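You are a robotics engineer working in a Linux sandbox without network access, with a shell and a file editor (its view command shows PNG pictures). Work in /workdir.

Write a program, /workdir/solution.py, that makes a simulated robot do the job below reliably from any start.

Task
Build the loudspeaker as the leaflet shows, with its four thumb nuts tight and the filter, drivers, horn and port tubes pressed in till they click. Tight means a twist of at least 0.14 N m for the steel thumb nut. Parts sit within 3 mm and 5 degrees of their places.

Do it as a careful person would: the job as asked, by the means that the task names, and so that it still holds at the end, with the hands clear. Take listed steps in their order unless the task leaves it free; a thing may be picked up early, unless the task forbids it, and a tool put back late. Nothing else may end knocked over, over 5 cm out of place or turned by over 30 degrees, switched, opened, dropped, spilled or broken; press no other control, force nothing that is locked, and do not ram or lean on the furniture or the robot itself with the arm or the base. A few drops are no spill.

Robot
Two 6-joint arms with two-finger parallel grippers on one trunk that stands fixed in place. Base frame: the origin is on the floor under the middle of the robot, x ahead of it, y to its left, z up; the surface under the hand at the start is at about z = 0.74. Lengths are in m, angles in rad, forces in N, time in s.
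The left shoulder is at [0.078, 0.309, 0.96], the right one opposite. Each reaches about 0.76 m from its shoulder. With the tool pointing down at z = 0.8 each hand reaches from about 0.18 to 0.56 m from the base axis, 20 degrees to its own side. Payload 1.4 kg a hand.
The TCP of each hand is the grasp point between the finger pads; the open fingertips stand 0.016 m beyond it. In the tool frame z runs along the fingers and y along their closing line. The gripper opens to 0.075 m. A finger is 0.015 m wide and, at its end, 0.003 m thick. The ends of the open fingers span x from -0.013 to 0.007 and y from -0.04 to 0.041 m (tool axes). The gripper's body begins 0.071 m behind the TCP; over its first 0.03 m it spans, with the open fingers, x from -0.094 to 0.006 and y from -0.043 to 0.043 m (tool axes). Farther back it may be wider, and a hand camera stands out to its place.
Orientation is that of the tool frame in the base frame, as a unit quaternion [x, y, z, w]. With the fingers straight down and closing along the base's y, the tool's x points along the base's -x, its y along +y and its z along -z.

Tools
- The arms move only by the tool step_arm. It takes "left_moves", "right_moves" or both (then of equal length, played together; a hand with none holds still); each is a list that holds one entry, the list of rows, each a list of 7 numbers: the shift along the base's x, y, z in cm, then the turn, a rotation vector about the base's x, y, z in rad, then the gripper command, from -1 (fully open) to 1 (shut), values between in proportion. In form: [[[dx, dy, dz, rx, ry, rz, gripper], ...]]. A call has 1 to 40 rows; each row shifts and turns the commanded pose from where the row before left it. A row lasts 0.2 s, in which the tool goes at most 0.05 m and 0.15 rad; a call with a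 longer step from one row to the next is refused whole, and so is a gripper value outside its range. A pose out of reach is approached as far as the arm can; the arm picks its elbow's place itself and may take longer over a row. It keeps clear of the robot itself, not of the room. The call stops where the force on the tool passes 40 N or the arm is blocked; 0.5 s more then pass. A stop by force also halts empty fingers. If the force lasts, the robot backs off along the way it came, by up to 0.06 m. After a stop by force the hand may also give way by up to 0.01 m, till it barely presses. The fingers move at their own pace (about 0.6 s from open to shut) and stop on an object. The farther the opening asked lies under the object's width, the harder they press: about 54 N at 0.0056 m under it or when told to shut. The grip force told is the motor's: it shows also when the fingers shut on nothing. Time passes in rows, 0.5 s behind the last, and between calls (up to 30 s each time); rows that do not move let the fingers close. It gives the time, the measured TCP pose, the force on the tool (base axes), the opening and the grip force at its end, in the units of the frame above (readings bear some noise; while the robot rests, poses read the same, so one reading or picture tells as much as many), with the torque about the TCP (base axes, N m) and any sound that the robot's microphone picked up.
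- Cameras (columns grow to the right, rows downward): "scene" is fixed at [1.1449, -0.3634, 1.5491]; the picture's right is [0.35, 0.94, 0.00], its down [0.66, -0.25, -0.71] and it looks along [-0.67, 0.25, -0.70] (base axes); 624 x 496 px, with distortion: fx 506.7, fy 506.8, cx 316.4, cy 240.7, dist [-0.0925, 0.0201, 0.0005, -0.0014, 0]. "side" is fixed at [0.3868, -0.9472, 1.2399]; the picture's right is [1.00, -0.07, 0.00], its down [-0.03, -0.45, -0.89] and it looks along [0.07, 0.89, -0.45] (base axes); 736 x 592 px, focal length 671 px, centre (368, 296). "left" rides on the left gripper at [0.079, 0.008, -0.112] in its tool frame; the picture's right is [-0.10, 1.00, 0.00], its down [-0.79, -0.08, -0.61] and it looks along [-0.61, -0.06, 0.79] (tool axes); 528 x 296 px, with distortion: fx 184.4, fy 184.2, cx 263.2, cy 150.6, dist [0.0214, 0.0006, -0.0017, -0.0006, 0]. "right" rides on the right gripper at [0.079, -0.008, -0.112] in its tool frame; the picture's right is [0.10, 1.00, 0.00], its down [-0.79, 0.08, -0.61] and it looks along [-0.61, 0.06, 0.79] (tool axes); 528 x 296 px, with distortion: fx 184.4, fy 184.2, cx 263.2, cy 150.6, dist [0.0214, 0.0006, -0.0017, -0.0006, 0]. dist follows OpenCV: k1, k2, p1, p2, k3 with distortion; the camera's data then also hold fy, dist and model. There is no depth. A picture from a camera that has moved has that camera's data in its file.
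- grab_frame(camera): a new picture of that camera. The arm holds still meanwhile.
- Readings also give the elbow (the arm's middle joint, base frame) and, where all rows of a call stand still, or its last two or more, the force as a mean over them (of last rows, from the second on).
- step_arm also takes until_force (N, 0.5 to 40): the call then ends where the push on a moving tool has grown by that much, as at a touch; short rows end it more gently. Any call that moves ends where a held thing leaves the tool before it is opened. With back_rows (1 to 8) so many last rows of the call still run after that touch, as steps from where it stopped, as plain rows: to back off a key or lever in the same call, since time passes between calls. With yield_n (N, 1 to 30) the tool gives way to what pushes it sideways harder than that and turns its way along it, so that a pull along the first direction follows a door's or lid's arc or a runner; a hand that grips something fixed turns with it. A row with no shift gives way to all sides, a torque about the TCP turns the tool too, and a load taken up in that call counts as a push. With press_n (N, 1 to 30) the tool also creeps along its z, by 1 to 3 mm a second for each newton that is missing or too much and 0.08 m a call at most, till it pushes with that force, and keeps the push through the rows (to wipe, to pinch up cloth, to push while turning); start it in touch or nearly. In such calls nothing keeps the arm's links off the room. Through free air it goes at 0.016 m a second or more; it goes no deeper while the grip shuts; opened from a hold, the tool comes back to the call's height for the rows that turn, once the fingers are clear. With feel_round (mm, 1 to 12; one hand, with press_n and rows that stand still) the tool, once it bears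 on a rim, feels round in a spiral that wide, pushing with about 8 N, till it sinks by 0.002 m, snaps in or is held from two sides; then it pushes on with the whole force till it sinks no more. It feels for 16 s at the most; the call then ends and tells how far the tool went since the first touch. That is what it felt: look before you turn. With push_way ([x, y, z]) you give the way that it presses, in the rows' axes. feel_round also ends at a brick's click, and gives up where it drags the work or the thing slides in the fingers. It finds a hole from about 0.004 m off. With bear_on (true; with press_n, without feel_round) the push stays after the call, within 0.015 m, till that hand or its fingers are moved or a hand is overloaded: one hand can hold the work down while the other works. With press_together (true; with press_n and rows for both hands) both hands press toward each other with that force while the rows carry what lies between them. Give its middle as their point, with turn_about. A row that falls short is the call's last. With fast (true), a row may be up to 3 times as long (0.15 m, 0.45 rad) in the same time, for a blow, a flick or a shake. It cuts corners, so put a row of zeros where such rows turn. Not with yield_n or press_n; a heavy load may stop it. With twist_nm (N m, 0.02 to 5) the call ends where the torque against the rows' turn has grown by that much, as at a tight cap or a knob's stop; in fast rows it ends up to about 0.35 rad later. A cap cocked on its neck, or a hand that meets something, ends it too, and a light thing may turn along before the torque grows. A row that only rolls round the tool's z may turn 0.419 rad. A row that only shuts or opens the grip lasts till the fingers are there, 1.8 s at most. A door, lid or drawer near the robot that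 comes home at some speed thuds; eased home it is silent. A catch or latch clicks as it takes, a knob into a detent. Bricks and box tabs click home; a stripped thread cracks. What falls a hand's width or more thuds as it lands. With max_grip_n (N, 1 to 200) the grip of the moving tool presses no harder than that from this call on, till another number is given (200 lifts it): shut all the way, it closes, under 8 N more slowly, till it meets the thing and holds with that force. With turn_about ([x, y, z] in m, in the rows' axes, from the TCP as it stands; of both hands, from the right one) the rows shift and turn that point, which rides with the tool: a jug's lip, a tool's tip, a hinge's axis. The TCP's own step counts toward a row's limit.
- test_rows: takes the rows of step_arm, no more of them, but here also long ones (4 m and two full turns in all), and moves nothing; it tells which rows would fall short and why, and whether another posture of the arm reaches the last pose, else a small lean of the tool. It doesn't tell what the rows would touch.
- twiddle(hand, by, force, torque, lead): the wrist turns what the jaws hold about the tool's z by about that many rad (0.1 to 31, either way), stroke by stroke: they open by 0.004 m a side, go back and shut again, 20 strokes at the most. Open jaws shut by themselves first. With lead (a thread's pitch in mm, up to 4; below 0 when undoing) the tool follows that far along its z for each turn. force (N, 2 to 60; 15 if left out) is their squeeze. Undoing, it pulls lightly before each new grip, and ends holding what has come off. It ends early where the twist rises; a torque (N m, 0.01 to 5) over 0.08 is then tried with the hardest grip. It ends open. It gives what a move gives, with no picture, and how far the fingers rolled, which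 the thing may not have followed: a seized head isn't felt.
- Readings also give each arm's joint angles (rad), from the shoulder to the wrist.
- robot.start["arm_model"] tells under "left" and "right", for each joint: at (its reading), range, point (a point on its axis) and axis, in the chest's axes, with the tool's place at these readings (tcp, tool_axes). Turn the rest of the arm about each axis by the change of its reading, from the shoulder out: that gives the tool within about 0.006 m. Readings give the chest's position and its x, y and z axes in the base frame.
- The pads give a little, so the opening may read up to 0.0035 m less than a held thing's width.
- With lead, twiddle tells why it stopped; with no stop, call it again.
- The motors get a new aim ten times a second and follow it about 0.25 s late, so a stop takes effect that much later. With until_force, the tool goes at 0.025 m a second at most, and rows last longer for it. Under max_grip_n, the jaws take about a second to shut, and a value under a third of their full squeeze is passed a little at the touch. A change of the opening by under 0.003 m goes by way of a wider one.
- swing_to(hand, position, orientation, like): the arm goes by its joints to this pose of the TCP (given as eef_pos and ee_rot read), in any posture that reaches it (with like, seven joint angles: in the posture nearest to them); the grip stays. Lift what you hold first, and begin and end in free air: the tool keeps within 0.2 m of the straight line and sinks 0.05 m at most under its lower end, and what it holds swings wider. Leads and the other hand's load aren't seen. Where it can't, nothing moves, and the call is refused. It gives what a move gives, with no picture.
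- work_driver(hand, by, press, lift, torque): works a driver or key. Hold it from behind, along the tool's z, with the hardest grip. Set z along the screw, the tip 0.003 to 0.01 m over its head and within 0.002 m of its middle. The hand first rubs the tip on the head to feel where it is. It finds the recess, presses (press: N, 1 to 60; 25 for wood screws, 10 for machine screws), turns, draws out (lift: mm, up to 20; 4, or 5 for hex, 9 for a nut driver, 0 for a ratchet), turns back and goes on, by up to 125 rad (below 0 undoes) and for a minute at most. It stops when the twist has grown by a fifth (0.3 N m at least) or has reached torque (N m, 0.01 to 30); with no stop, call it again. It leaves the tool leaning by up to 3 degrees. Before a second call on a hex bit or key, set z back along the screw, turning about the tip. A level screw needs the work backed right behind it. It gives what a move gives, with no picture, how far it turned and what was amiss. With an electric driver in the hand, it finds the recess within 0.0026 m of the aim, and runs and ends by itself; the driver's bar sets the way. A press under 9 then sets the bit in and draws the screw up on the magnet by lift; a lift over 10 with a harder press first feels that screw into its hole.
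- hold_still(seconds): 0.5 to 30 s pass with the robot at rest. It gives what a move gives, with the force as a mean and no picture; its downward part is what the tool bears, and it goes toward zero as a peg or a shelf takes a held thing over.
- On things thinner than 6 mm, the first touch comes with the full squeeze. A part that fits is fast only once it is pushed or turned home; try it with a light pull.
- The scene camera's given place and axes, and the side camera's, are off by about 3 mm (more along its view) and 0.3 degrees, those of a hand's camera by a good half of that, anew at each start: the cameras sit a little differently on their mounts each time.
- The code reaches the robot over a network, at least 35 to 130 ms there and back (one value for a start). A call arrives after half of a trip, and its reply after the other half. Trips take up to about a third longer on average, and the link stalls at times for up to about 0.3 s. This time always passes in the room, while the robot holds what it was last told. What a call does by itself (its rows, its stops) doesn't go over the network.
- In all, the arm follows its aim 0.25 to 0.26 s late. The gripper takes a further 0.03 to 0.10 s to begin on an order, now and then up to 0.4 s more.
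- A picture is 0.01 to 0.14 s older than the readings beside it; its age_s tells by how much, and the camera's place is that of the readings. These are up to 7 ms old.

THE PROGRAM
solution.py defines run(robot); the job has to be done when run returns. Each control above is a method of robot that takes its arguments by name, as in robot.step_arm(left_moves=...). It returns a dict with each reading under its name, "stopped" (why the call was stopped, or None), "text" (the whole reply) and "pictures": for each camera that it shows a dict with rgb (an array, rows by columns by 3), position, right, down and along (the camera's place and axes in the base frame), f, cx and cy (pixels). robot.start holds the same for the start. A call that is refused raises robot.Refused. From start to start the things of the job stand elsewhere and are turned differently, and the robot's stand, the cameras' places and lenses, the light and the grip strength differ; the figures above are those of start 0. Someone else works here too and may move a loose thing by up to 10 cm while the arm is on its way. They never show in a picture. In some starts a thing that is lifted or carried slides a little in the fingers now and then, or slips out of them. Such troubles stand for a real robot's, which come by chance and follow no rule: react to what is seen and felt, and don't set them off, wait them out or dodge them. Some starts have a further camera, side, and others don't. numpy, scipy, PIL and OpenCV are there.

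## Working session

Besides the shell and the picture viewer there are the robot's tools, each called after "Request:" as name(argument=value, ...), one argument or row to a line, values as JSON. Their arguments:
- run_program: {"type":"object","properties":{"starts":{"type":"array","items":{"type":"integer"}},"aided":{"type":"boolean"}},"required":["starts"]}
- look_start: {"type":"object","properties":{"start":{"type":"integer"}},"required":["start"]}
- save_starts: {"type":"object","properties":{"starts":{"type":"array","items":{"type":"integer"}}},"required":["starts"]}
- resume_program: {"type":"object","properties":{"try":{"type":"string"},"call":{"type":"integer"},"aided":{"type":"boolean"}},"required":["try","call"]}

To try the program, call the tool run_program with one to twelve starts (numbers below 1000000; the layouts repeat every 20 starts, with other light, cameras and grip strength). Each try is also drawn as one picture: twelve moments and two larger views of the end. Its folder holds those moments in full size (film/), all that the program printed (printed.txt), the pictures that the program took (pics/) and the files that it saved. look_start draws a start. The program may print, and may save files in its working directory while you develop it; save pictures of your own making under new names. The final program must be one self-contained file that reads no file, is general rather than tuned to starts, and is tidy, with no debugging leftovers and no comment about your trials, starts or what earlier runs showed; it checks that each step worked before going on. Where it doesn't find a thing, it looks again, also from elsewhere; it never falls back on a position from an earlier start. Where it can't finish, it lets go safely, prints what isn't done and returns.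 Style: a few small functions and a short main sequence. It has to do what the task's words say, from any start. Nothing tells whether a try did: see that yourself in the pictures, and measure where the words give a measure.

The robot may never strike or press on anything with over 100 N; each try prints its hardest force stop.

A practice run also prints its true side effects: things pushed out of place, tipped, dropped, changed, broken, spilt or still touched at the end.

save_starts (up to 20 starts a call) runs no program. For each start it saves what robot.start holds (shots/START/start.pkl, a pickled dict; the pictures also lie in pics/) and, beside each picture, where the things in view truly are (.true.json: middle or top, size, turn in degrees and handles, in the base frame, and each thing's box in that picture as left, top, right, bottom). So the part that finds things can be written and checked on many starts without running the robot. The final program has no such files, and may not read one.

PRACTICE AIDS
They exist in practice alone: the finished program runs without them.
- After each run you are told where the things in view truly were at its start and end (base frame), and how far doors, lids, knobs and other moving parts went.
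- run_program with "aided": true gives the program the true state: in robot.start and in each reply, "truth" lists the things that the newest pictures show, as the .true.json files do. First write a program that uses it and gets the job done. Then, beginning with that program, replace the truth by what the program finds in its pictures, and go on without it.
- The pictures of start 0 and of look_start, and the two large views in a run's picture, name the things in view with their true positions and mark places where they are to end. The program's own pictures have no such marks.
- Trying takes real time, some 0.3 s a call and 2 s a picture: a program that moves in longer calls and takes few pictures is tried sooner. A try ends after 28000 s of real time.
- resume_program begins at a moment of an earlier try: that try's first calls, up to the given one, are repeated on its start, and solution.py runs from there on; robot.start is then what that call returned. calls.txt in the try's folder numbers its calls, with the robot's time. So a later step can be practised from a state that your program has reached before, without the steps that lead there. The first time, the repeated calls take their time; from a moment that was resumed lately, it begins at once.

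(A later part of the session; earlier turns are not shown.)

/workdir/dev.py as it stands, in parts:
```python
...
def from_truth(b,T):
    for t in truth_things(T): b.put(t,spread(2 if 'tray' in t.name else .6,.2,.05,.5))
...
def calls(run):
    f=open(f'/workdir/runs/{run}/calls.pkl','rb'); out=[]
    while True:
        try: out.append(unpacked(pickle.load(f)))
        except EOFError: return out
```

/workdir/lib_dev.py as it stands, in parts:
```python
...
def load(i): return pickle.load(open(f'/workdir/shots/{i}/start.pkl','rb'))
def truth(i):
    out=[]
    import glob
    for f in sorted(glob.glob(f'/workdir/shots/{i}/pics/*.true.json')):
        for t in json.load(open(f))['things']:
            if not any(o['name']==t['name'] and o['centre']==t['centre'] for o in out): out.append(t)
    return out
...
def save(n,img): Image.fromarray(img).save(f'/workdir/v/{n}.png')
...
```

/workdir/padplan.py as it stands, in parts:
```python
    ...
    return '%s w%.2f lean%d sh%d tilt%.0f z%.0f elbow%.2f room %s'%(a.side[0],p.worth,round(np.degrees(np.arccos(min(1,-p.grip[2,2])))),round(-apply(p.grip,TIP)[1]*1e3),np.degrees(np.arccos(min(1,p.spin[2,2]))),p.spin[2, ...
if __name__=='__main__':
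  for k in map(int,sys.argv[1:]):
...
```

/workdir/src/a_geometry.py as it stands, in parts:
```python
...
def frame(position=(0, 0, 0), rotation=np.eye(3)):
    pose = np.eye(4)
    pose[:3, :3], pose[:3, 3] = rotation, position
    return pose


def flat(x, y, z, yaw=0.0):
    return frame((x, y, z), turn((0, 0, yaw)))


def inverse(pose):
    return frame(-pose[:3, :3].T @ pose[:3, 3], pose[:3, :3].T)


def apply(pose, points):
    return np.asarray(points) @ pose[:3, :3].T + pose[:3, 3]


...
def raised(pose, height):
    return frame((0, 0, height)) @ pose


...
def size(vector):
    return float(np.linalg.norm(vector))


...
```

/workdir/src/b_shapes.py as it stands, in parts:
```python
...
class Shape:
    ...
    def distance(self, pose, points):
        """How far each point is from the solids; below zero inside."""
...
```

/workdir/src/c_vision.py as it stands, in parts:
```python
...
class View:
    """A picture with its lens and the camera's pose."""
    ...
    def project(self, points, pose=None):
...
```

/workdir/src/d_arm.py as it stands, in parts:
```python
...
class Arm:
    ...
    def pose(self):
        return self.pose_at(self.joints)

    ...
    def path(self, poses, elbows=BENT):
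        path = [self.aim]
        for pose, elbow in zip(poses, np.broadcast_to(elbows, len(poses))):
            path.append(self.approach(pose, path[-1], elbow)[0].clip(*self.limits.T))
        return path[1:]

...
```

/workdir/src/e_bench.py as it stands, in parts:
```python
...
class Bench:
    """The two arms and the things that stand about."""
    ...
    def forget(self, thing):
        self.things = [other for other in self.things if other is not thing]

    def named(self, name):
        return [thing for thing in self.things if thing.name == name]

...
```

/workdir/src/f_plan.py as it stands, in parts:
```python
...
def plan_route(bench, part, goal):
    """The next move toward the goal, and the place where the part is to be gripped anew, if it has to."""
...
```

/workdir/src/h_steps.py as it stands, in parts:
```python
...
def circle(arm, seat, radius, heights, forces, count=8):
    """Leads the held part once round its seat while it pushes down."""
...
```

```bash
cd /workdir; cat events.py; grep -h "FOUND" runs/*/log.txt | awk '{print}' | cut -c1-160 | sort -u -k4,4 -k9,11 | head -60; ls runs | wc -l; ls runs/030_start35 runs/030_start35/film
```

```text
"""things that moved while no hand was near them; stops; sounds"""
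import sys,glob
from dev import *
for d in sorted(glob.glob(f'runs/{sys.argv[1]}_start*')):
    C=calls(d.split('/')[1]); last=None; pos={}; out=[]; g=0
    for i,(n,k,r) in enumerate(C):
        for h in('left','right'):
            if h+'_eef_pos' in r: pos[h]=np.array(r[h+'_eef_pos']); g=max(g,r[h+'_grip_force'])
        if r.get('stopped'): out.append(f"#{i} STOP {r['stopped'][:70]}")
        if r.get('heard') and r['heard'] not in('snap','click'): out.append(f"#{i} heard {r['heard']}")
        T=r.get('truth')
        if T and last:
            for t in T:
                same=[o for o in last[0] if o['name']==t['name']]
                if len(same)<sum(o['name']==t['name'] for o in T): continue
                o=min(same,key=lambda o:size(np.subtract(o['centre'],t['centre']))); dd=size(np.subtract(o['centre'],t['centre']))
                near=min(min(size(pos[h]-t['centre']),size(last[1][h]-o['centre'])) for h in pos)
                if dd>.004 and (near>.06 or 'cabinet' in t['name']): out.append(f"#{i} {t['name'][-10:]} {o['centre']}->{t['centre']} yaw {o['yaw']}->{t['yaw']}")
        if T: last=(T,dict(pos))
    print(d[5:],'grip',g,*out[:int(sys.argv[2]) if len(sys.argv)>2 else 6],sep='\n   ' if out else ' ')
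#208 t=337 FOUND baffle [374.3 -94.2 764.0] was [374.2 -93.6 763.8] true [379.0 -94.0 764.0 0.0]
#238 t=385 FOUND baffle [375.7 -93.9 764.0] was [374.9 -93.9 763.7] true [380.0 -93.0 764.0 0.0]
#326 t=524 FOUND baffle [376.3 -94.8 764.0] was [375.6 -95.1 763.8] true [381.0 -94.0 764.0 0.0]
#297 t=478 FOUND baffle [376.6 -95.2 764.0] was [375.6 -95.2 763.7] true [381.0 -94.0 764.0 0.0]
#356 t=571 FOUND baffle [376.5 -94.8 764.0] was [375.8 -94.2 763.8] true [381.0 -94.0 764.0 0.0]
#385 t=618 FOUND baffle [377.2 -96.1 764.0] was [376.0 -96.3 763.9] true [381.0 -95.0 764.0 0.0]
#267 t=431 FOUND baffle [376.1 -95.1 764.0] was [376.3 -94.0 763.8] true [380.0 -94.0 764.0 0.0]
#615 t=1010 FOUND baffle [377.1 -87.5 764.0] was [377.1 -86.3 763.6] true [380.0 -86.0 764.0 0.0]
#495 t=814 FOUND baffle [378.1 -83.4 764.0] was [377.7 -82.2 763.5] true [380.0 -82.0 764.0 0.0]
#465 t=765 FOUND baffle [378.8 -81.0 764.0] was [378.2 -79.5 763.5] true [381.0 -79.0 764.0 0.0]
#436 t=717 FOUND baffle [378.9 -80.3 764.0] was [378.4 -78.9 763.8] true [381.0 -78.0 764.0 0.0]
#525 t=862 FOUND baffle [378.7 -83.9 764.0] was [378.5 -82.8 763.6] true [381.0 -82.0 764.0 0.0]
#585 t=960 FOUND baffle [378.6 -85.6 764.0] was [378.5 -84.9 763.8] true [381.0 -84.0 764.0 0.0]
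#249 t=412 FOUND baffle [380.3 -83.4 764.0] was [379.4 -83.0 763.9] true [383.0 -81.0 764.0 0.0]
#220 t=366 FOUND baffle [380.4 -82.8 764.0] was [379.5 -82.5 763.7] true [383.0 -81.0 764.0 0.0]
#557 t=913 FOUND baffle [379.9 -84.3 764.0] was [379.5 -83.1 763.6] true [382.0 -83.0 764.0 0.0]
#278 t=459 FOUND baffle [380.7 -83.6 764.0] was [379.9 -84.0 763.8] true [384.0 -82.0 764.0 0.0]
#307 t=506 FOUND baffle [381.5 -84.3 764.0] was [380.6 -84.4 763.9] true [384.0 -83.0 764.0 0.0]
#257 t=422 FOUND baffle [381.7 -78.0 764.0] was [380.9 -77.7 763.7] true [384.0 -78.0 764.0 0.0]
#335 t=551 FOUND baffle [381.9 -85.0 764.0] was [381.5 -85.1 763.9] true [385.0 -84.0 764.0 0.0]
#394 t=645 FOUND baffle [383.1 -86.2 764.0] was [383.0 -85.9 764.0] true [386.0 -85.0 764.0 0.0]
#287 t=471 FOUND baffle [384.0 -78.6 764.0] was [383.2 -78.4 763.5] true [386.0 -79.0 764.0 0.0]
#365 t=598 FOUND baffle [384.3 -85.1 764.0] was [383.5 -84.9 764.0] true [387.0 -83.0 764.0 0.0]
#317 t=519 FOUND baffle [385.8 -78.1 764.0] was [384.9 -77.8 763.6] true [388.0 -78.0 764.0 0.0]
#375 t=615 FOUND baffle [385.3 -77.7 764.0] was [385.0 -77.4 763.6] true [388.0 -78.0 764.0 0.0]
#346 t=568 FOUND baffle [386.4 -77.4 764.0] was [386.1 -77.1 763.5] true [389.0 -78.0 764.0 0.0]
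#199 t=338 FOUND baffle [388.3 -85.3 764.0] was [387.5 -85.2 763.7] true [387.0 -86.0 764.0 0.0]
#405 t=663 FOUND baffle [388.5 -77.2 764.0] was [388.0 -76.8 763.6] true [391.0 -77.0 764.0 0.0]
#438 t=723 FOUND baffle [389.1 -76.7 764.0] was [388.9 -76.3 763.6] true [391.0 -77.0 764.0 0.0]
#231 t=389 FOUND baffle [390.0 -86.8 764.0] was [389.9 -86.4 763.5] true [389.0 -88.0 764.0 0.0]
#261 t=437 FOUND baffle [392.0 -86.3 764.0] was [391.9 -86.4 763.8] true [391.0 -87.0 764.0 0.0]
#291 t=486 FOUND baffle [392.8 -88.4 764.0] was [392.5 -87.9 763.9] true [392.0 -89.0 764.0 0.0]
#319 t=532 FOUND baffle [393.2 -89.2 764.0] was [392.7 -89.5 763.9] true [392.0 -90.0 764.0 0.0]
#348 t=579 FOUND baffle [394.8 -89.6 764.0] was [394.3 -89.6 764.0] true [394.0 -90.0 764.0 0.0]
#378 t=627 FOUND baffle [397.2 -89.6 764.0] was [396.7 -89.8 764.1] true [396.0 -91.0 764.0 0.0]
#237 t=381 FOUND baffle [400.1 -80.8 764.0] was [399.9 -80.6 763.8] true [396.0 -80.0 764.0 0.0]
#381 t=617 FOUND baffle [400.6 -80.2 764.0] was [400.1 -80.1 763.9] true [396.0 -80.0 764.0 0.0]
#266 t=429 FOUND baffle [400.7 -80.9 764.0] was [400.2 -80.8 763.8] true [396.0 -81.0 764.0 0.0]
#294 t=474 FOUND baffle [400.2 -81.4 764.0] was [400.2 -81.9 763.8] true [396.0 -81.0 764.0 0.0]
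#410 t=665 FOUND baffle [400.8 -80.5 764.0] was [400.8 -80.5 763.9] true [396.0 -80.0 764.0 0.0]
#352 t=569 FOUND baffle [400.9 -80.9 764.0] was [400.8 -80.9 763.9] true [397.0 -81.0 764.0 0.0]
#323 t=521 FOUND baffle [401.0 -81.0 764.0] was [401.1 -81.4 763.9] true [397.0 -81.0 764.0 0.0]
#189 t=300 FOUND brace [373.2 -121.9 772.9] was [376.1 -122.3 772.9] true [375.0 -120.0 773.0 0.0]
#166 t=297 FOUND brace [375.1 -117.8 773.2] was [376.2 -118.2 773.1] true [380.0 -117.0 773.0 0.0]
#155 t=276 FOUND brace [382.6 -118.5 773.2] was [383.9 -119.2 773.1] true [377.0 -120.0 773.0 0.0]
#182 t=341 FOUND brace [509.0 -116.1 751.8] was [499.9 -97.8 751.9] true [553.0 -45.0 752.0 0.0]
#211 t=408 FOUND brace [789.1 16.7 740.0] was [500.4 -101.1 751.5] true [553.0 -45.0 752.0 0.0]
#240 t=466 FOUND brace [687.6 -147.0 740.0] was [511.6 -153.4 751.9] true [553.0 -45.0 752.0 0.0]
#132 t=233 FOUND brace [617.1 -325.1 747.6] was [540.1 15.0 751.9] true [640.0 -403.0 760.0 90.0]
#229 t=358 FOUND brace [624.3 -417.9 740.0] was [549.1 -111.0 751.9] true [624.0 -404.0 748.0 0.0]
#117 t=168 FOUND brace [673.4 -421.8 740.0] was [555.8 -46.9 751.7] true [670.0 -405.0 748.0 0.0]
#152 t=272 FOUND brace [508.9 -110.2 751.8] was [613.9 -327.0 747.2] true [553.0 -45.0 752.0 0.0]
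#60 t=92 FOUND brace [618.5 -402.6 747.8] was [620.8 -401.4 790.5] true [619.0 -400.0 748.0 0.0]
#59 t=90 FOUND brace [614.5 -403.7 747.8] was [623.3 -404.9 780.3] true [623.0 -402.0 748.0 0.0]
#251 t=405 FOUND brace [621.8 -408.8 740.0] was [644.3 -417.0 742.1] true [623.0 -405.0 748.0 0.0]
#102 t=160 FOUND brace [666.7 -392.8 747.9] was [671.5 -402.7 794.7] true [663.0 -394.0 748.0 0.0]
#105 t=164 FOUND brace [670.9 -403.5 747.7] was [694.1 -404.8 782.3] true [671.0 -406.0 748.0 0.0]
#110 t=181 FOUND brace [540.5 15.9 751.8] was [695.7 -404.2 793.4] true [553.0 -45.0 752.0 0.0]
#216 t=422 FOUND brace [520.0 -174.7 751.7] was [789.1 16.7 740.0] true [553.0 -45.0 752.0 0.0]
#216 t=358 FOUND cabinet [533.0 -75.6 740.0] was [531.7 -76.1 739.8] true [536.0 -74.0 740.0 0.0]
127
runs/030_start35:
calls.pkl
calls.txt
ck_0.pkl
ck_1.pkl
ck_2.pkl
ck_3.pkl
ck_4.pkl
film
film.png
log.txt
looks.pkl
ov
pics
printed.txt
solution.py

runs/030_start35/film:
00_0s.png
01_21s.png
02_49s.png
03_72s.png
04_93s.png
05_118s.png
06_141s.png
07_183s.png
08_219s.png
09_276s.png
10_340s.png
11_404s.png
```

```bash
cd /workdir; cat > t.py <<'E'
from dev import *
c=calls('030_start35')
for i in (170,171,172,173):
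    name,k,r=c[i]
    print(i,name,{a:b for a,b in k.items() if 'moves' not in a})
    if name=='step_arm':
        print(np.array(k['right_moves'][0]).round(3).tolist())
        print(r['text'][:1500])
E
python3 t.py
```

```text
170 step_arm {}
[[-0.008, -0.001, 1.605, -0.0, -0.0, -0.0, 1.0], [-0.012, 0.0, 1.601, -0.0, -0.0, 0.0, 1.0], [-0.212, 0.021, 1.595, 0.0, 0.0, 0.0, 1.0], [-0.478, 0.05, 1.588, 0.0, 0.0, 0.0, 1.0], [-0.536, 0.056, 1.586, 0.0, 0.0, 0.0, 1.0], [-0.267, 0.028, 0.731, 0.0, 0.0, 0.0, 1.0], [0.15, 0.543, -0.053, 0.003, -0.001, 0.072, 1.0], [0.141, 0.529, -0.051, 0.002, -0.001, 0.072, 1.0], [0.15, 0.636, -0.004, 0.002, 0.001, 0.13, 1.0], [0.143, 0.641, -0.004, 0.001, 0.001, 0.13, 1.0], [0.137, 0.645, -0.004, 0.001, 0.001, 0.13, 1.0], [0.129, 0.649, -0.003, 0.001, 0.001, 0.13, 1.0], [0.121, 0.654, -0.003, 0.0, 0.001, 0.13, 1.0], [0.113, 0.658, -0.003, 0.0, 0.0, 0.13, 1.0], [0.105, 0.663, -0.002, -0.0, 0.0, 0.13, 1.0], [0.096, 0.667, -0.002, -0.0, 0.0, 0.13, 1.0], [0.086, 0.671, -0.001, -0.0, -0.0, 0.13, 1.0], [0.076, 0.676, -0.001, -0.0, -0.001, 0.13, 1.0], [0.066, 0.679, -0.0, -0.0, -0.001, 0.13, 1.0], [0.056, 0.683, 0.0, -0.0, -0.001, 0.13, 1.0], [0.045, 0.687, 0.001, -0.0, -0.001, 0.13, 1.0], [-0.094, 0.677, -0.138, -0.001, 0.007, 0.13, 1.0], [-0.049, 0.683, -0.457, 0.001, 0.008, 0.13, 1.0], [0.012, 0.693, 0.001, 0.002, -0.002, 0.13, 1.0], [0.0, 0.695, 0.002, 0.002, -0.002, 0.13, 1.0], [-0.011, 0.696, 0.003, 0.003, -0.002, 0.13, 1.0], [-0.023, 0.698, 0.004, 0.003, -0.003, 0.13, 1.0], [-0.034, 0.698, 0.005, 0.003, -0.003, 0.129, 1.0], [-0.046, 0.699, 0.006, 0.004, -0.003, 0.129, 1.0], [-0.057, 0.699, 0.008, 0.004, -0.003, 0.129, 1.0], [-0.068, 0.699, 0.009, 0.004, -0.003, 0.129, 1.0], [-0.082, 0.697, 0.005, 0.005, -0.003, 0.129, 1.0], [1.16, 0.248, -1.674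, 0.002, -0.008, -0.0, 1.0], [0.538, 0.117, -1.593, -0.0, -0.0, -0.0, 1.0], [0.0, 0.0, 0.0, 0.0, 0.0, 0.0, 1.0]]
clock: 294.8
left_eef_pos: [0.3067, 0.4193, 0.9359]
left_ee_rot: [-0.241, 0.97, -0.016, -0.001]
left_contact_force: [1.5, 0.1, 0.6]
left_moment: [-0.04, -0.01, 0.0]
left_gripper_width: 0.0569
left_grip_force: 0.1
left_joint angles: [-0.471, 0.195, 0.0, 1.787, 1.166, 1.539, 0.014]
left_elbow: [0.1227, 0.3318, 1.2166]
right_eef_pos: [0.5695, -0.1844, 0.8546]
right_ee_rot: [0.752, -0.639, -0.104, -0.123]
right_contact_force: [-2.4, -0.8, 0.4]
right_moment: [-0.02, 0.05, -0.04]
right_gripper_width: 0.049
right_grip_force: 55.3
right_joint angles: [0.204, 1.114, 0.0, 0.604, 1.356, 1.253, -1.52]
right_elbow: [0.3144, -0.2473, 1.0742]
right joints allow a turn about the tool's z of: [0.175, -0.524]
chest position: [0.0, -0.0001, 0.9601]
chest axes: [[1.0, 0.0, 0.0], [0.0, 1.0, 0.0], [0.0, 0.0, 1.0]]
171 grab_frame {'camera': 'right'}
172 step_arm {}
[[0.059, -0.017, -0.516, 0.0, -0.011, -0.006, 1.0], [0.0, -0.029, -1.137, -0.002, -0.001, -0.004, 1.0], [-0.041, -0.039, -1.346, -0.003, 0.002, -0.001, 1.0], [-0.142, -0.06, -1.648, -0.004, 0.008, -0.001, 1.0], [-0.001, -0.03, -1.136, -0.002, -0.002, -0.001, 1.0], [-0.001, -0.031, -1.136, -0.002, -0.002, -0.001, 1.0], [0.0, 0.0, 0.0, 0.0, 0.0, 0.0, 1.0]]
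clock: 297.7
left_eef_pos: [0.307, 0.4191, 0.9358]
left_ee_rot: [-0.24, 0.971, -0.016, -0.001]
left_contact_force: [-0.9, -0.8, -0.6]
left_moment: [0.02, 0.0, 0.0]
left_gripper_width: 0.0569
left_grip_force: 0.0
left_joint angles: [-0.471, 0.195, 0.0, 1.787, 1.166, 1.539, 0.014]
left_elbow: [0.1221, 0.3337, 1.2171]
right_eef_pos: [0.5654, -0.1862, 0.7885]
right_ee_rot: [0.747, -0.646, -0.105, -0.118]
right_contact_force: [0.7, 0.4, -0.2]
right_moment: [-0.02, -0.01, 0.01]
right_gripper_width: 0.0001
right_grip_force: 43.3
right_joint angles: [0.204, 1.115, 0.0, 0.862, 1.101, 1.26, -1.501]
right_elbow: [0.3144, -0.2473, 1.0742]
right joints allow a turn about the tool's z of: [0.524, -0.524]
chest position: [0.0, -0.0001, 0.9601]
chest axes: [[1.0, 0.0, 0.0], [0.0, 1.0, 0.0], [0.0, 0.0, 1.0]]
stopped in row 7 (right hand): the held thing left the tool; the commanded pose is now the measured one
173 step_arm {'max_grip_n': 200}
[[0.0, 0.0, 0.0, 0.0, 0.0, 0.0, -0.501]]
clock: 299.0
left_eef_pos: [0.3069, 0.4191, 0.9359]
left_ee_rot: [-0.24, 0.971, -0.016, -0.001]
left_contact_force: [-0.9, 0.2, 0.0]
left_mean force: [-0.03, -0.2, 0.1]
left_moment: [-0.01, -0.02, -0.01]
left_gripper_width: 0.0569
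left_grip_force: 0.0
left_joint angles: [-0.471, 0.195, 0.0, 1.787, 1.166, 1.539, 0.014]
left_elbow: [0.1221, 0.3337, 1.2171]
right_eef_pos: [0.5673, -0.186, 0.7899]
right_ee_rot: [0.747, -0.646, -0.103, -0.121]
right_contact_force: [1.7, 0.8, -0.4]
right_mean force: [-0.05, -0.3, 0.1]
right_moment: [0.0, -0.04, 0.01]
right_gripper_width: 0.057
right_grip_force: 0.0
right_joint angles: [0.204, 1.115, 0.0, 0.859, 1.098, 1.26, -1.501]
right_elbow: [0.3144, -0.2473, 1.0742]
right joints allow a turn about the tool's z of: [0.524, -0.524]
chest position: [0.0, -0.0001, 0.9601]
chest axes: [[1.0, 0.0, 0.0], [0.0, 1.0, 0.0], [0.0, 0.0, 1.0]]
```

```bash
cd /workdir; for r in 011 012 016 019 020 021 023 028 030; do ls -d runs/${r}_* | tr '\n' ' '; echo; done; grep -H -A12 "is not where it was" runs/0{16,19,21,23,28,30}_*/log.txt | grep FOUND | grep -v baffle | cut -c1-150 | head -40; grep -H "STRAY" runs/0{19,21,23,28,30}_*/log.txt | cut -c1-100 | head -30; cat runs/022_*/printed.txt | sort | uniq -c
```

```text
runs/011_start0 runs/011_start1 runs/011_start3 runs/011_start4 runs/011_start5 runs/011_start6 runs/011_start7 
runs/012_start10 runs/012_start11 runs/012_start12 runs/012_start18 runs/012_start19 runs/012_start3 runs/012_start8 
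runs/016_start20 runs/016_start22 runs/016_start24 runs/016_start26 runs/016_start28 runs/016_start29 runs/016_start30 runs/016_start31 runs/016_start33 runs/016_start35 runs/016_start37 runs/016_start39 
runs/019_start64 runs/019_start70 runs/019_start71 runs/019_start75 runs/019_start77 runs/019_start78 runs/019_start79 runs/019_start80 
runs/020_start101 runs/020_start102 runs/020_start103 runs/020_start105 runs/020_start106 runs/020_start107 runs/020_start108 runs/020_start109 
runs/021_start105 
runs/023_start23 runs/023_start24 runs/023_start30 runs/023_start31 runs/023_start33 runs/023_start35 runs/023_start38 runs/023_start39 
runs/028_start100 runs/028_start84 runs/028_start90 runs/028_start91 runs/028_start95 runs/028_start97 runs/028_start98 runs/028_start99 
runs/030_start24 runs/030_start35 runs/030_start39 runs/030_start84 runs/030_start90 runs/030_start95 runs/030_start98 runs/030_start99 
runs/019_start75/log.txt-#202 t=351 FOUND nut [458.1 -377.3 747.6] was [419.6 -331.9 748.3] true [457.0 -378.0 748.0 0.0]
runs/019_start79/log.txt-#142 t=239 FOUND pad [458.9 -419.7 747.6] was [485.8 -367.4 748.3] true [467.0 -419.0 748.0 0.0]
runs/019_start80/log.txt-#522 t=1059 FOUND nut [369.2 -36.2 748.0] was [406.7 5.7 748.0] true [365.0 -35.0 748.0 0.0]
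runs/023_start35/log.txt-#152 t=272 FOUND brace [508.9 -110.2 751.8] was [613.9 -327.0 747.2] true [553.0 -45.0 752.0 0.0]
runs/028_start98/log.txt-#138 t=210 FOUND pad [466.5 -447.5 747.8] was [494.7 -362.3 748.1] true [464.0 -447.0 748.0 0.0]
runs/028_start99/log.txt-#258 t=450 FOUND cabinet [540.0 -55.1 740.0] was [556.7 -68.8 740.5] true [546.0 -56.0 740.0 0.0]
runs/028_start99/log.txt-#263 t=464 FOUND pad [538.9 40.2 752.5] was [566.5 36.8 752.4] true [546.0 38.0 752.0 0.0]
runs/030_start24/log.txt-#39 t=56 FOUND filter [508.1 -444.8 748.0] was [522.9 -471.0 748.1] true [507.0 -445.0 748.0 0.0]
runs/030_start24/log.txt-#43 t=64 FOUND filter [507.7 -445.2 748.0] was [508.1 -444.8 748.0] true [507.0 -445.0 748.0 0.0]
runs/019_start70/log.txt:  STRAY left tray [2.4 10.3 -3.6]
runs/019_start70/log.txt:  STRAY left tray [3.0 -15.8 2.6]
runs/019_start71/log.txt:  STRAY brace [2.0 4.5 -0.8]
runs/019_start71/log.txt:  STRAY right tray [-3.0 -15.2 1.6]
runs/019_start71/log.txt:  STRAY right tray [1.1 17.2 -0.1]
runs/019_start71/log.txt:  STRAY left tray [3.2 12.8 0.4]
runs/019_start71/log.txt:  STRAY driver [-5.9 17.4 4.0]
runs/019_start71/log.txt:  STRAY driver [6.4 -17.8 -2.1]
runs/019_start71/log.txt:  STRAY left tray [-9.0 -9.1 1.1]
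runs/019_start71/log.txt:  STRAY driver [4.0 6.3 2.0]
runs/019_start71/log.txt:  STRAY left tray [2.1 5.8 -1.5]
runs/019_start71/log.txt:  STRAY driver [-2.5 -5.1 -2.0]
runs/019_start77/log.txt:  STRAY right tray [-5.6 -8.7 2.8]
runs/019_start77/log.txt:  STRAY right tray [2.3 8.5 -2.5]
runs/019_start77/log.txt:  STRAY left tray [-2.8 5.7 1.8]
runs/019_start78/log.txt:  STRAY brace [0.8 4.1 -3.5]
runs/019_start78/log.txt:  STRAY left tray [-1.0 11.9 2.1]
runs/019_start79/log.txt:  STRAY left tray [-3.9 -3.7 6.4]
runs/019_start79/log.txt:  STRAY pad [4.1 -1.1 -0.7]
runs/019_start79/log.txt:  STRAY left tray [15.1 -0.5 -4.9]
runs/019_start79/log.txt:  STRAY nut [-11.3 14.0 6.0]
runs/023_start23/log.txt:  STRAY pad [0.1 5.7 0.2]
runs/023_start23/log.txt:  STRAY right tray [2.9 6.7 3.0]
runs/023_start24/log.txt:  STRAY brace [2.6 3.5 -1.5]
runs/023_start24/log.txt:  STRAY port [3.3 -3.2 -6.0]
runs/023_start24/log.txt:  STRAY left tray [6.6 -6.7 -1.5]
runs/023_start35/log.txt:  STRAY right tray [15.8 -11.0 -1.6]
runs/023_start35/log.txt:  STRAY right tray [-10.2 6.7 2.5]
runs/023_start35/log.txt:  STRAY brace [-3.8 12.6 2.5]
runs/023_start35/log.txt:  STRAY brace [-3.9 15.9 2.0]
      8 The loudspeaker is built.
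      7 Trying again: neither arm can bring the pad to its place.
      1 Trying again: the driver is not in the fingers.
      1 Trying again: the nut is not where it was.
      1 Trying again: the pad is not where it was.
```

```bash
cd /workdir
cat > crowd.py <<'E'
"""how often is there no plan for a part that was moved on its tray?"""
import sys
from dev import *
from lib_dev import load,truth
class R:
    def __init__(s,k): s.start=load(k)
def bench(k):
    b=Bench(R(k)); from_truth(b,truth(k)); c=b.named('cabinet')[0]; b.cabinet.pose=c.pose; b.forget(c); b.put(b.cabinet,ROUGH); b.stand=raised(b.named('baffle')[0].pose,-.016)
    return b
def gap(b,p):
    pts=apply(p.pose,p.shape.marks[:,:3]); return min([9]+[t.shape.distance(t.pose,pts).min() for t in b.things if t is not p and t.name in KINDS])
def cases(layouts,names,n):
    for k in layouts:
        b=bench(k); rng=np.random.default_rng(k)
        for i,(name,seat) in enumerate(LEAFLET):
            goal=b.cabinet.pose@seat
            part=min(b.named(name),key=lambda t:size(t.pose[:2,3]-(0.3,goal[1,3]))); home=part.pose; m=0
            tray=b.named('left tray' if name in STOCK['left'] else 'right tray')[0]
            while name in names and m<n:
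                a=rng.uniform(0,2*np.pi); d=rng.uniform(.03,.1)
                part.pose=frame((d*np.cos(a),d*np.sin(a),0))@home@flat(0,0,0,rng.uniform(-15,15)*DEG)
                loc=apply(inverse(tray.pose)@part.pose,part.shape.marks[part.shape.marks[:,2]<.001,:3])[:,:2]
                if (abs(loc)>np.add(TRAY_HALF,.003)).any() or gap(b,part)<.001: continue
                m+=1; yield k,i,b,part,goal
            part.pose=home; b.forget(part); b.cabinet.shape.fitted.append((part.shape,seat))
if __name__=='__main__':
    from collections import Counter
    T,F=Counter(),Counter(); t0=time.time()
    for k,i,b,part,goal in cases(map(int,sys.argv[3:]),sys.argv[1].split(','),int(sys.argv[2])):
        T[i,part.name]+=1
        try: plan,spot=plan_route(b,part,goal)
        except Trouble: F[i,part.name]+=1; print(k,i,part.name,(part.pose[:2,3]*1e3).round(),'gap %.0f'%(gap(b,part)*1e3),flush=True)
    print({k:(F[k],T[k]) for k in T},time.time()-t0)
E
(timeout 500 python3 crowd.py filter,pad,nut 6 4 10 19 0 > /tmp/c1.txt &  timeout 500 python3 crowd.py driver,horn,port 5 4 10 19 0 > /tmp/c2.txt; wait); cat /tmp/c1.txt /tmp/c2.txt
```

```text
4 0 filter [ 484. -437.] gap 1
4 0 filter [ 576. -444.] gap 8
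4 4 pad [ 641. -426.] gap 181
4 4 pad [ 614. -415.] gap 153
4 4 pad [ 609. -420.] gap 149
4 4 pad [ 621. -385.] gap 151
10 0 filter [ 563. -480.] gap 25
10 0 filter [ 479. -481.] gap 25
10 4 pad [ 611. -381.] gap 153
10 4 pad [ 607. -410.] gap 155
19 0 filter [ 578. -485.] gap 15
19 4 pad [ 643. -412.] gap 185
19 4 pad [ 620. -411.] gap 164
19 4 pad [ 592. -381.] gap 130
0 0 filter [ 602. -478.] gap 2
0 0 filter [ 489. -444.] gap 4
0 0 filter [ 579. -483.] gap 14
0 0 filter [ 561. -482.] gap 33
0 3 pad [ 510. -428.] gap 6
0 4 pad [ 634. -399.] gap 165
0 4 pad [ 619. -411.] gap 156
{(0, 'filter'): (9, 24), (3, 'pad'): (1, 24), (4, 'pad'): (11, 24), (6, 'nut'): (0, 24), (7, 'nut'): (0, 24), (8, 'nut'): (0, 24), (9, 'nut'): (0, 24)} 243.36121439933777
4 14 horn [700. 316.] gap 15
4 14 horn [644. 324.] gap 6
10 14 horn [658. 322.] gap 2
10 14 horn [596. 317.] gap 19
19 14 horn [593. 327.] gap 11
0 14 horn [685. 339.] gap 2
{(10, 'driver'): (0, 20), (11, 'driver'): (0, 20), (12, 'driver'): (0, 20), (13, 'driver'): (0, 20), (14, 'horn'): (6, 20), (15, 'port'): (0, 20), (16, 'port'): (0, 20)} 35.385491371154785
```

```bash
cd /workdir; python3 - <<'E'
from PIL import Image
import glob
fs=[glob.glob(f'shots/{k}/pics/*scene.png')[0] for k in (0,4,10,19,7,13)]
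ims=[Image.open(f).convert('RGB').crop((0,130,624,496)) for f in fs]
W=Image.new('RGB',(624*2,366*3))
for i,im in enumerate(ims): W.paste(im,(624*(i%2),366*(i//2)))
W.save('v/six.png')
E
python3 - <<'E'
import sys; sys.path.insert(0,'/workdir')
from lib_dev import truth
for k in range(20):
    T=truth(k); f=[t for t in T if 'filter' in t['name']][0]; h=[t for t in T if 'horn' in t['name']][0]
    print(k,f['centre'][:2],h['centre'][:2],[(t['name'][:14],t['centre'][:2],t['foot_top_z']) for t in T if not any(s in t['name'] for s in('cabinet','brace','pad','baffle','filter','nut','driver','horn'))])
E
```

```text
0 [0.525, -0.469] [0.645, 0.25] []
1 [0.525, -0.469] [0.667, 0.242] []
2 [0.525, -0.469] [0.645, 0.25] []
3 [0.525, -0.469] [0.642, 0.246] []
4 [0.525, -0.469] [0.645, 0.25] []
5 [0.525, -0.469] [0.634, 0.246] []
6 [0.525, -0.469] [0.645, 0.25] []
7 [0.524, -0.474] [0.653, 0.245] []
8 [0.525, -0.469] [0.645, 0.25] []
9 [0.525, -0.469] [0.645, 0.25] []
10 [0.52, -0.468] [0.66, 0.245] []
11 [0.525, -0.469] [0.645, 0.25] []
12 [0.525, -0.469] [0.653, 0.238] []
13 [0.525, -0.469] [0.645, 0.25] []
14 [0.525, -0.469] [0.645, 0.25] []
15 [0.525, -0.469] [0.645, 0.25] []
16 [0.525, -0.469] [0.635, 0.241] []
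17 [0.525, -0.469] [0.645, 0.25] []
18 [0.525, -0.469] [0.645, 0.25] []
19 [0.525, -0.469] [0.645, 0.25] []
```

View /workdir/v/six.png

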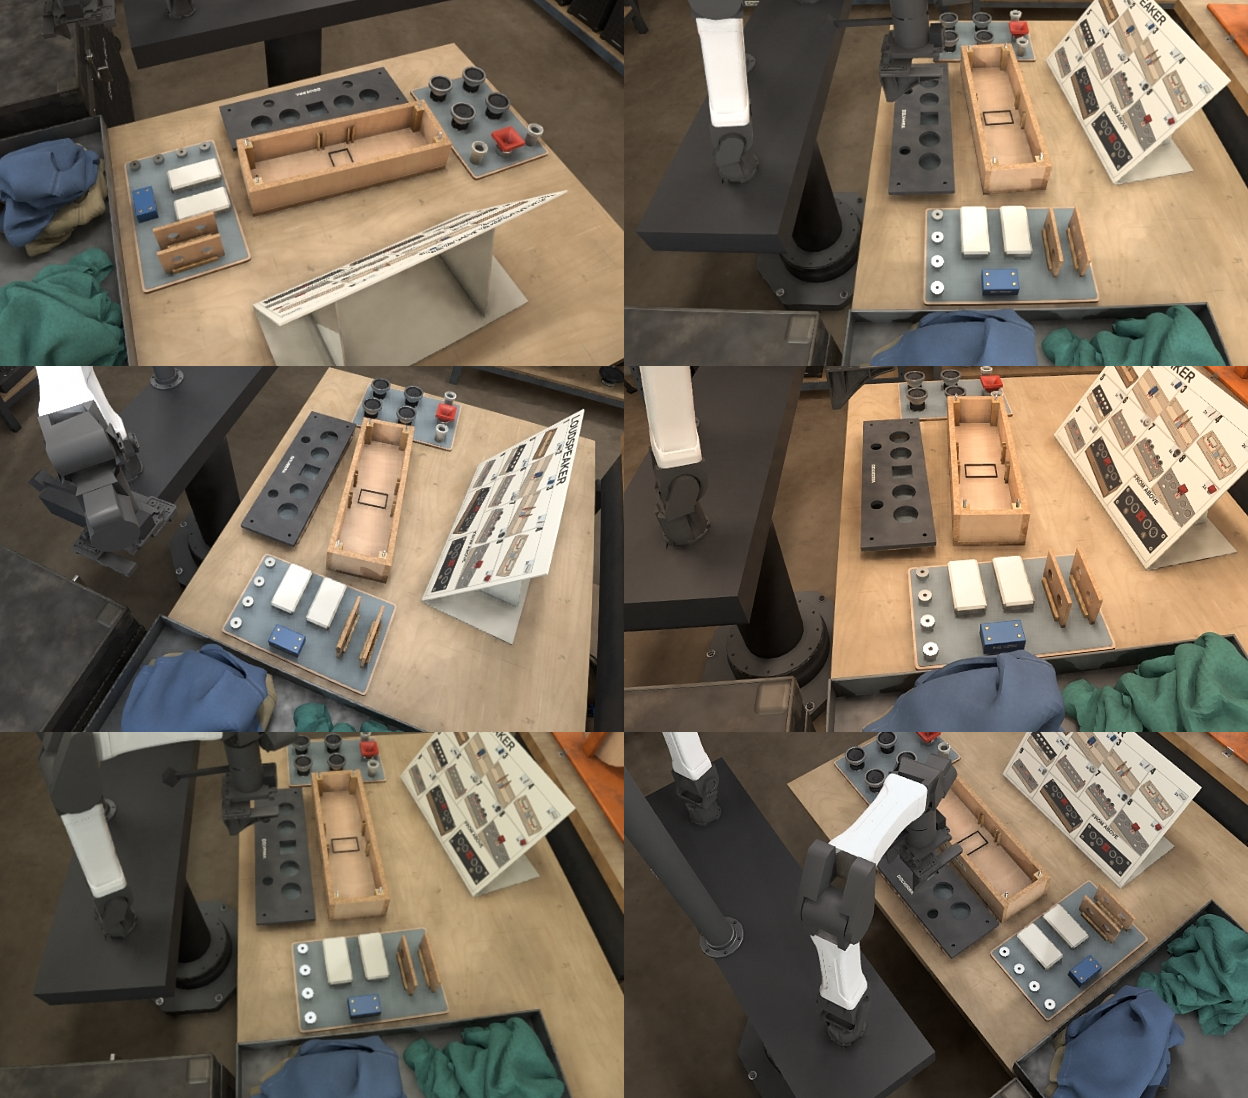

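```bash
cd /workdir; cat > t.py <<'E'
from dev import *
c=calls('030_start24'); f=open('runs/030_start24/looks.pkl','rb'); L=[]
while True:
    try: L.append(pickle.load(f))
    except EOFError: break
tray=[p for n,p in L[-1]['things'] if n=='right tray'][0]
ims=[]
for l in L:
    if l['n'] in (21,27,29,37):
        v=View(c[l['n']][2]['pictures'][l['side']]); v.pose=l['cam']
        im=cv2.resize(v.image.astype(np.uint8),None,fx=2,fy=2,interpolation=cv2.INTER_CUBIC)
        for (y,z),col in (((-119.6,0),(255,0,0)),((-119.6,50),(0,255,0)),((-119.6,100),(0,128,255))):
            P=v.project(apply(tray,np.array([(x,y,z) for x in range(-200,201,10)])*MM))
            for p in P: cv2.circle(im,tuple(int(a*2) for a in p),2,col,-1)
        ims.append(im[::-1,::-1])
Image.fromarray(np.vstack([np.hstack(ims[:2]),np.hstack(ims[2:])])).resize((1584,888)).save('v/bin.png')
E
python3 t.py
```

```text
(no output)
```

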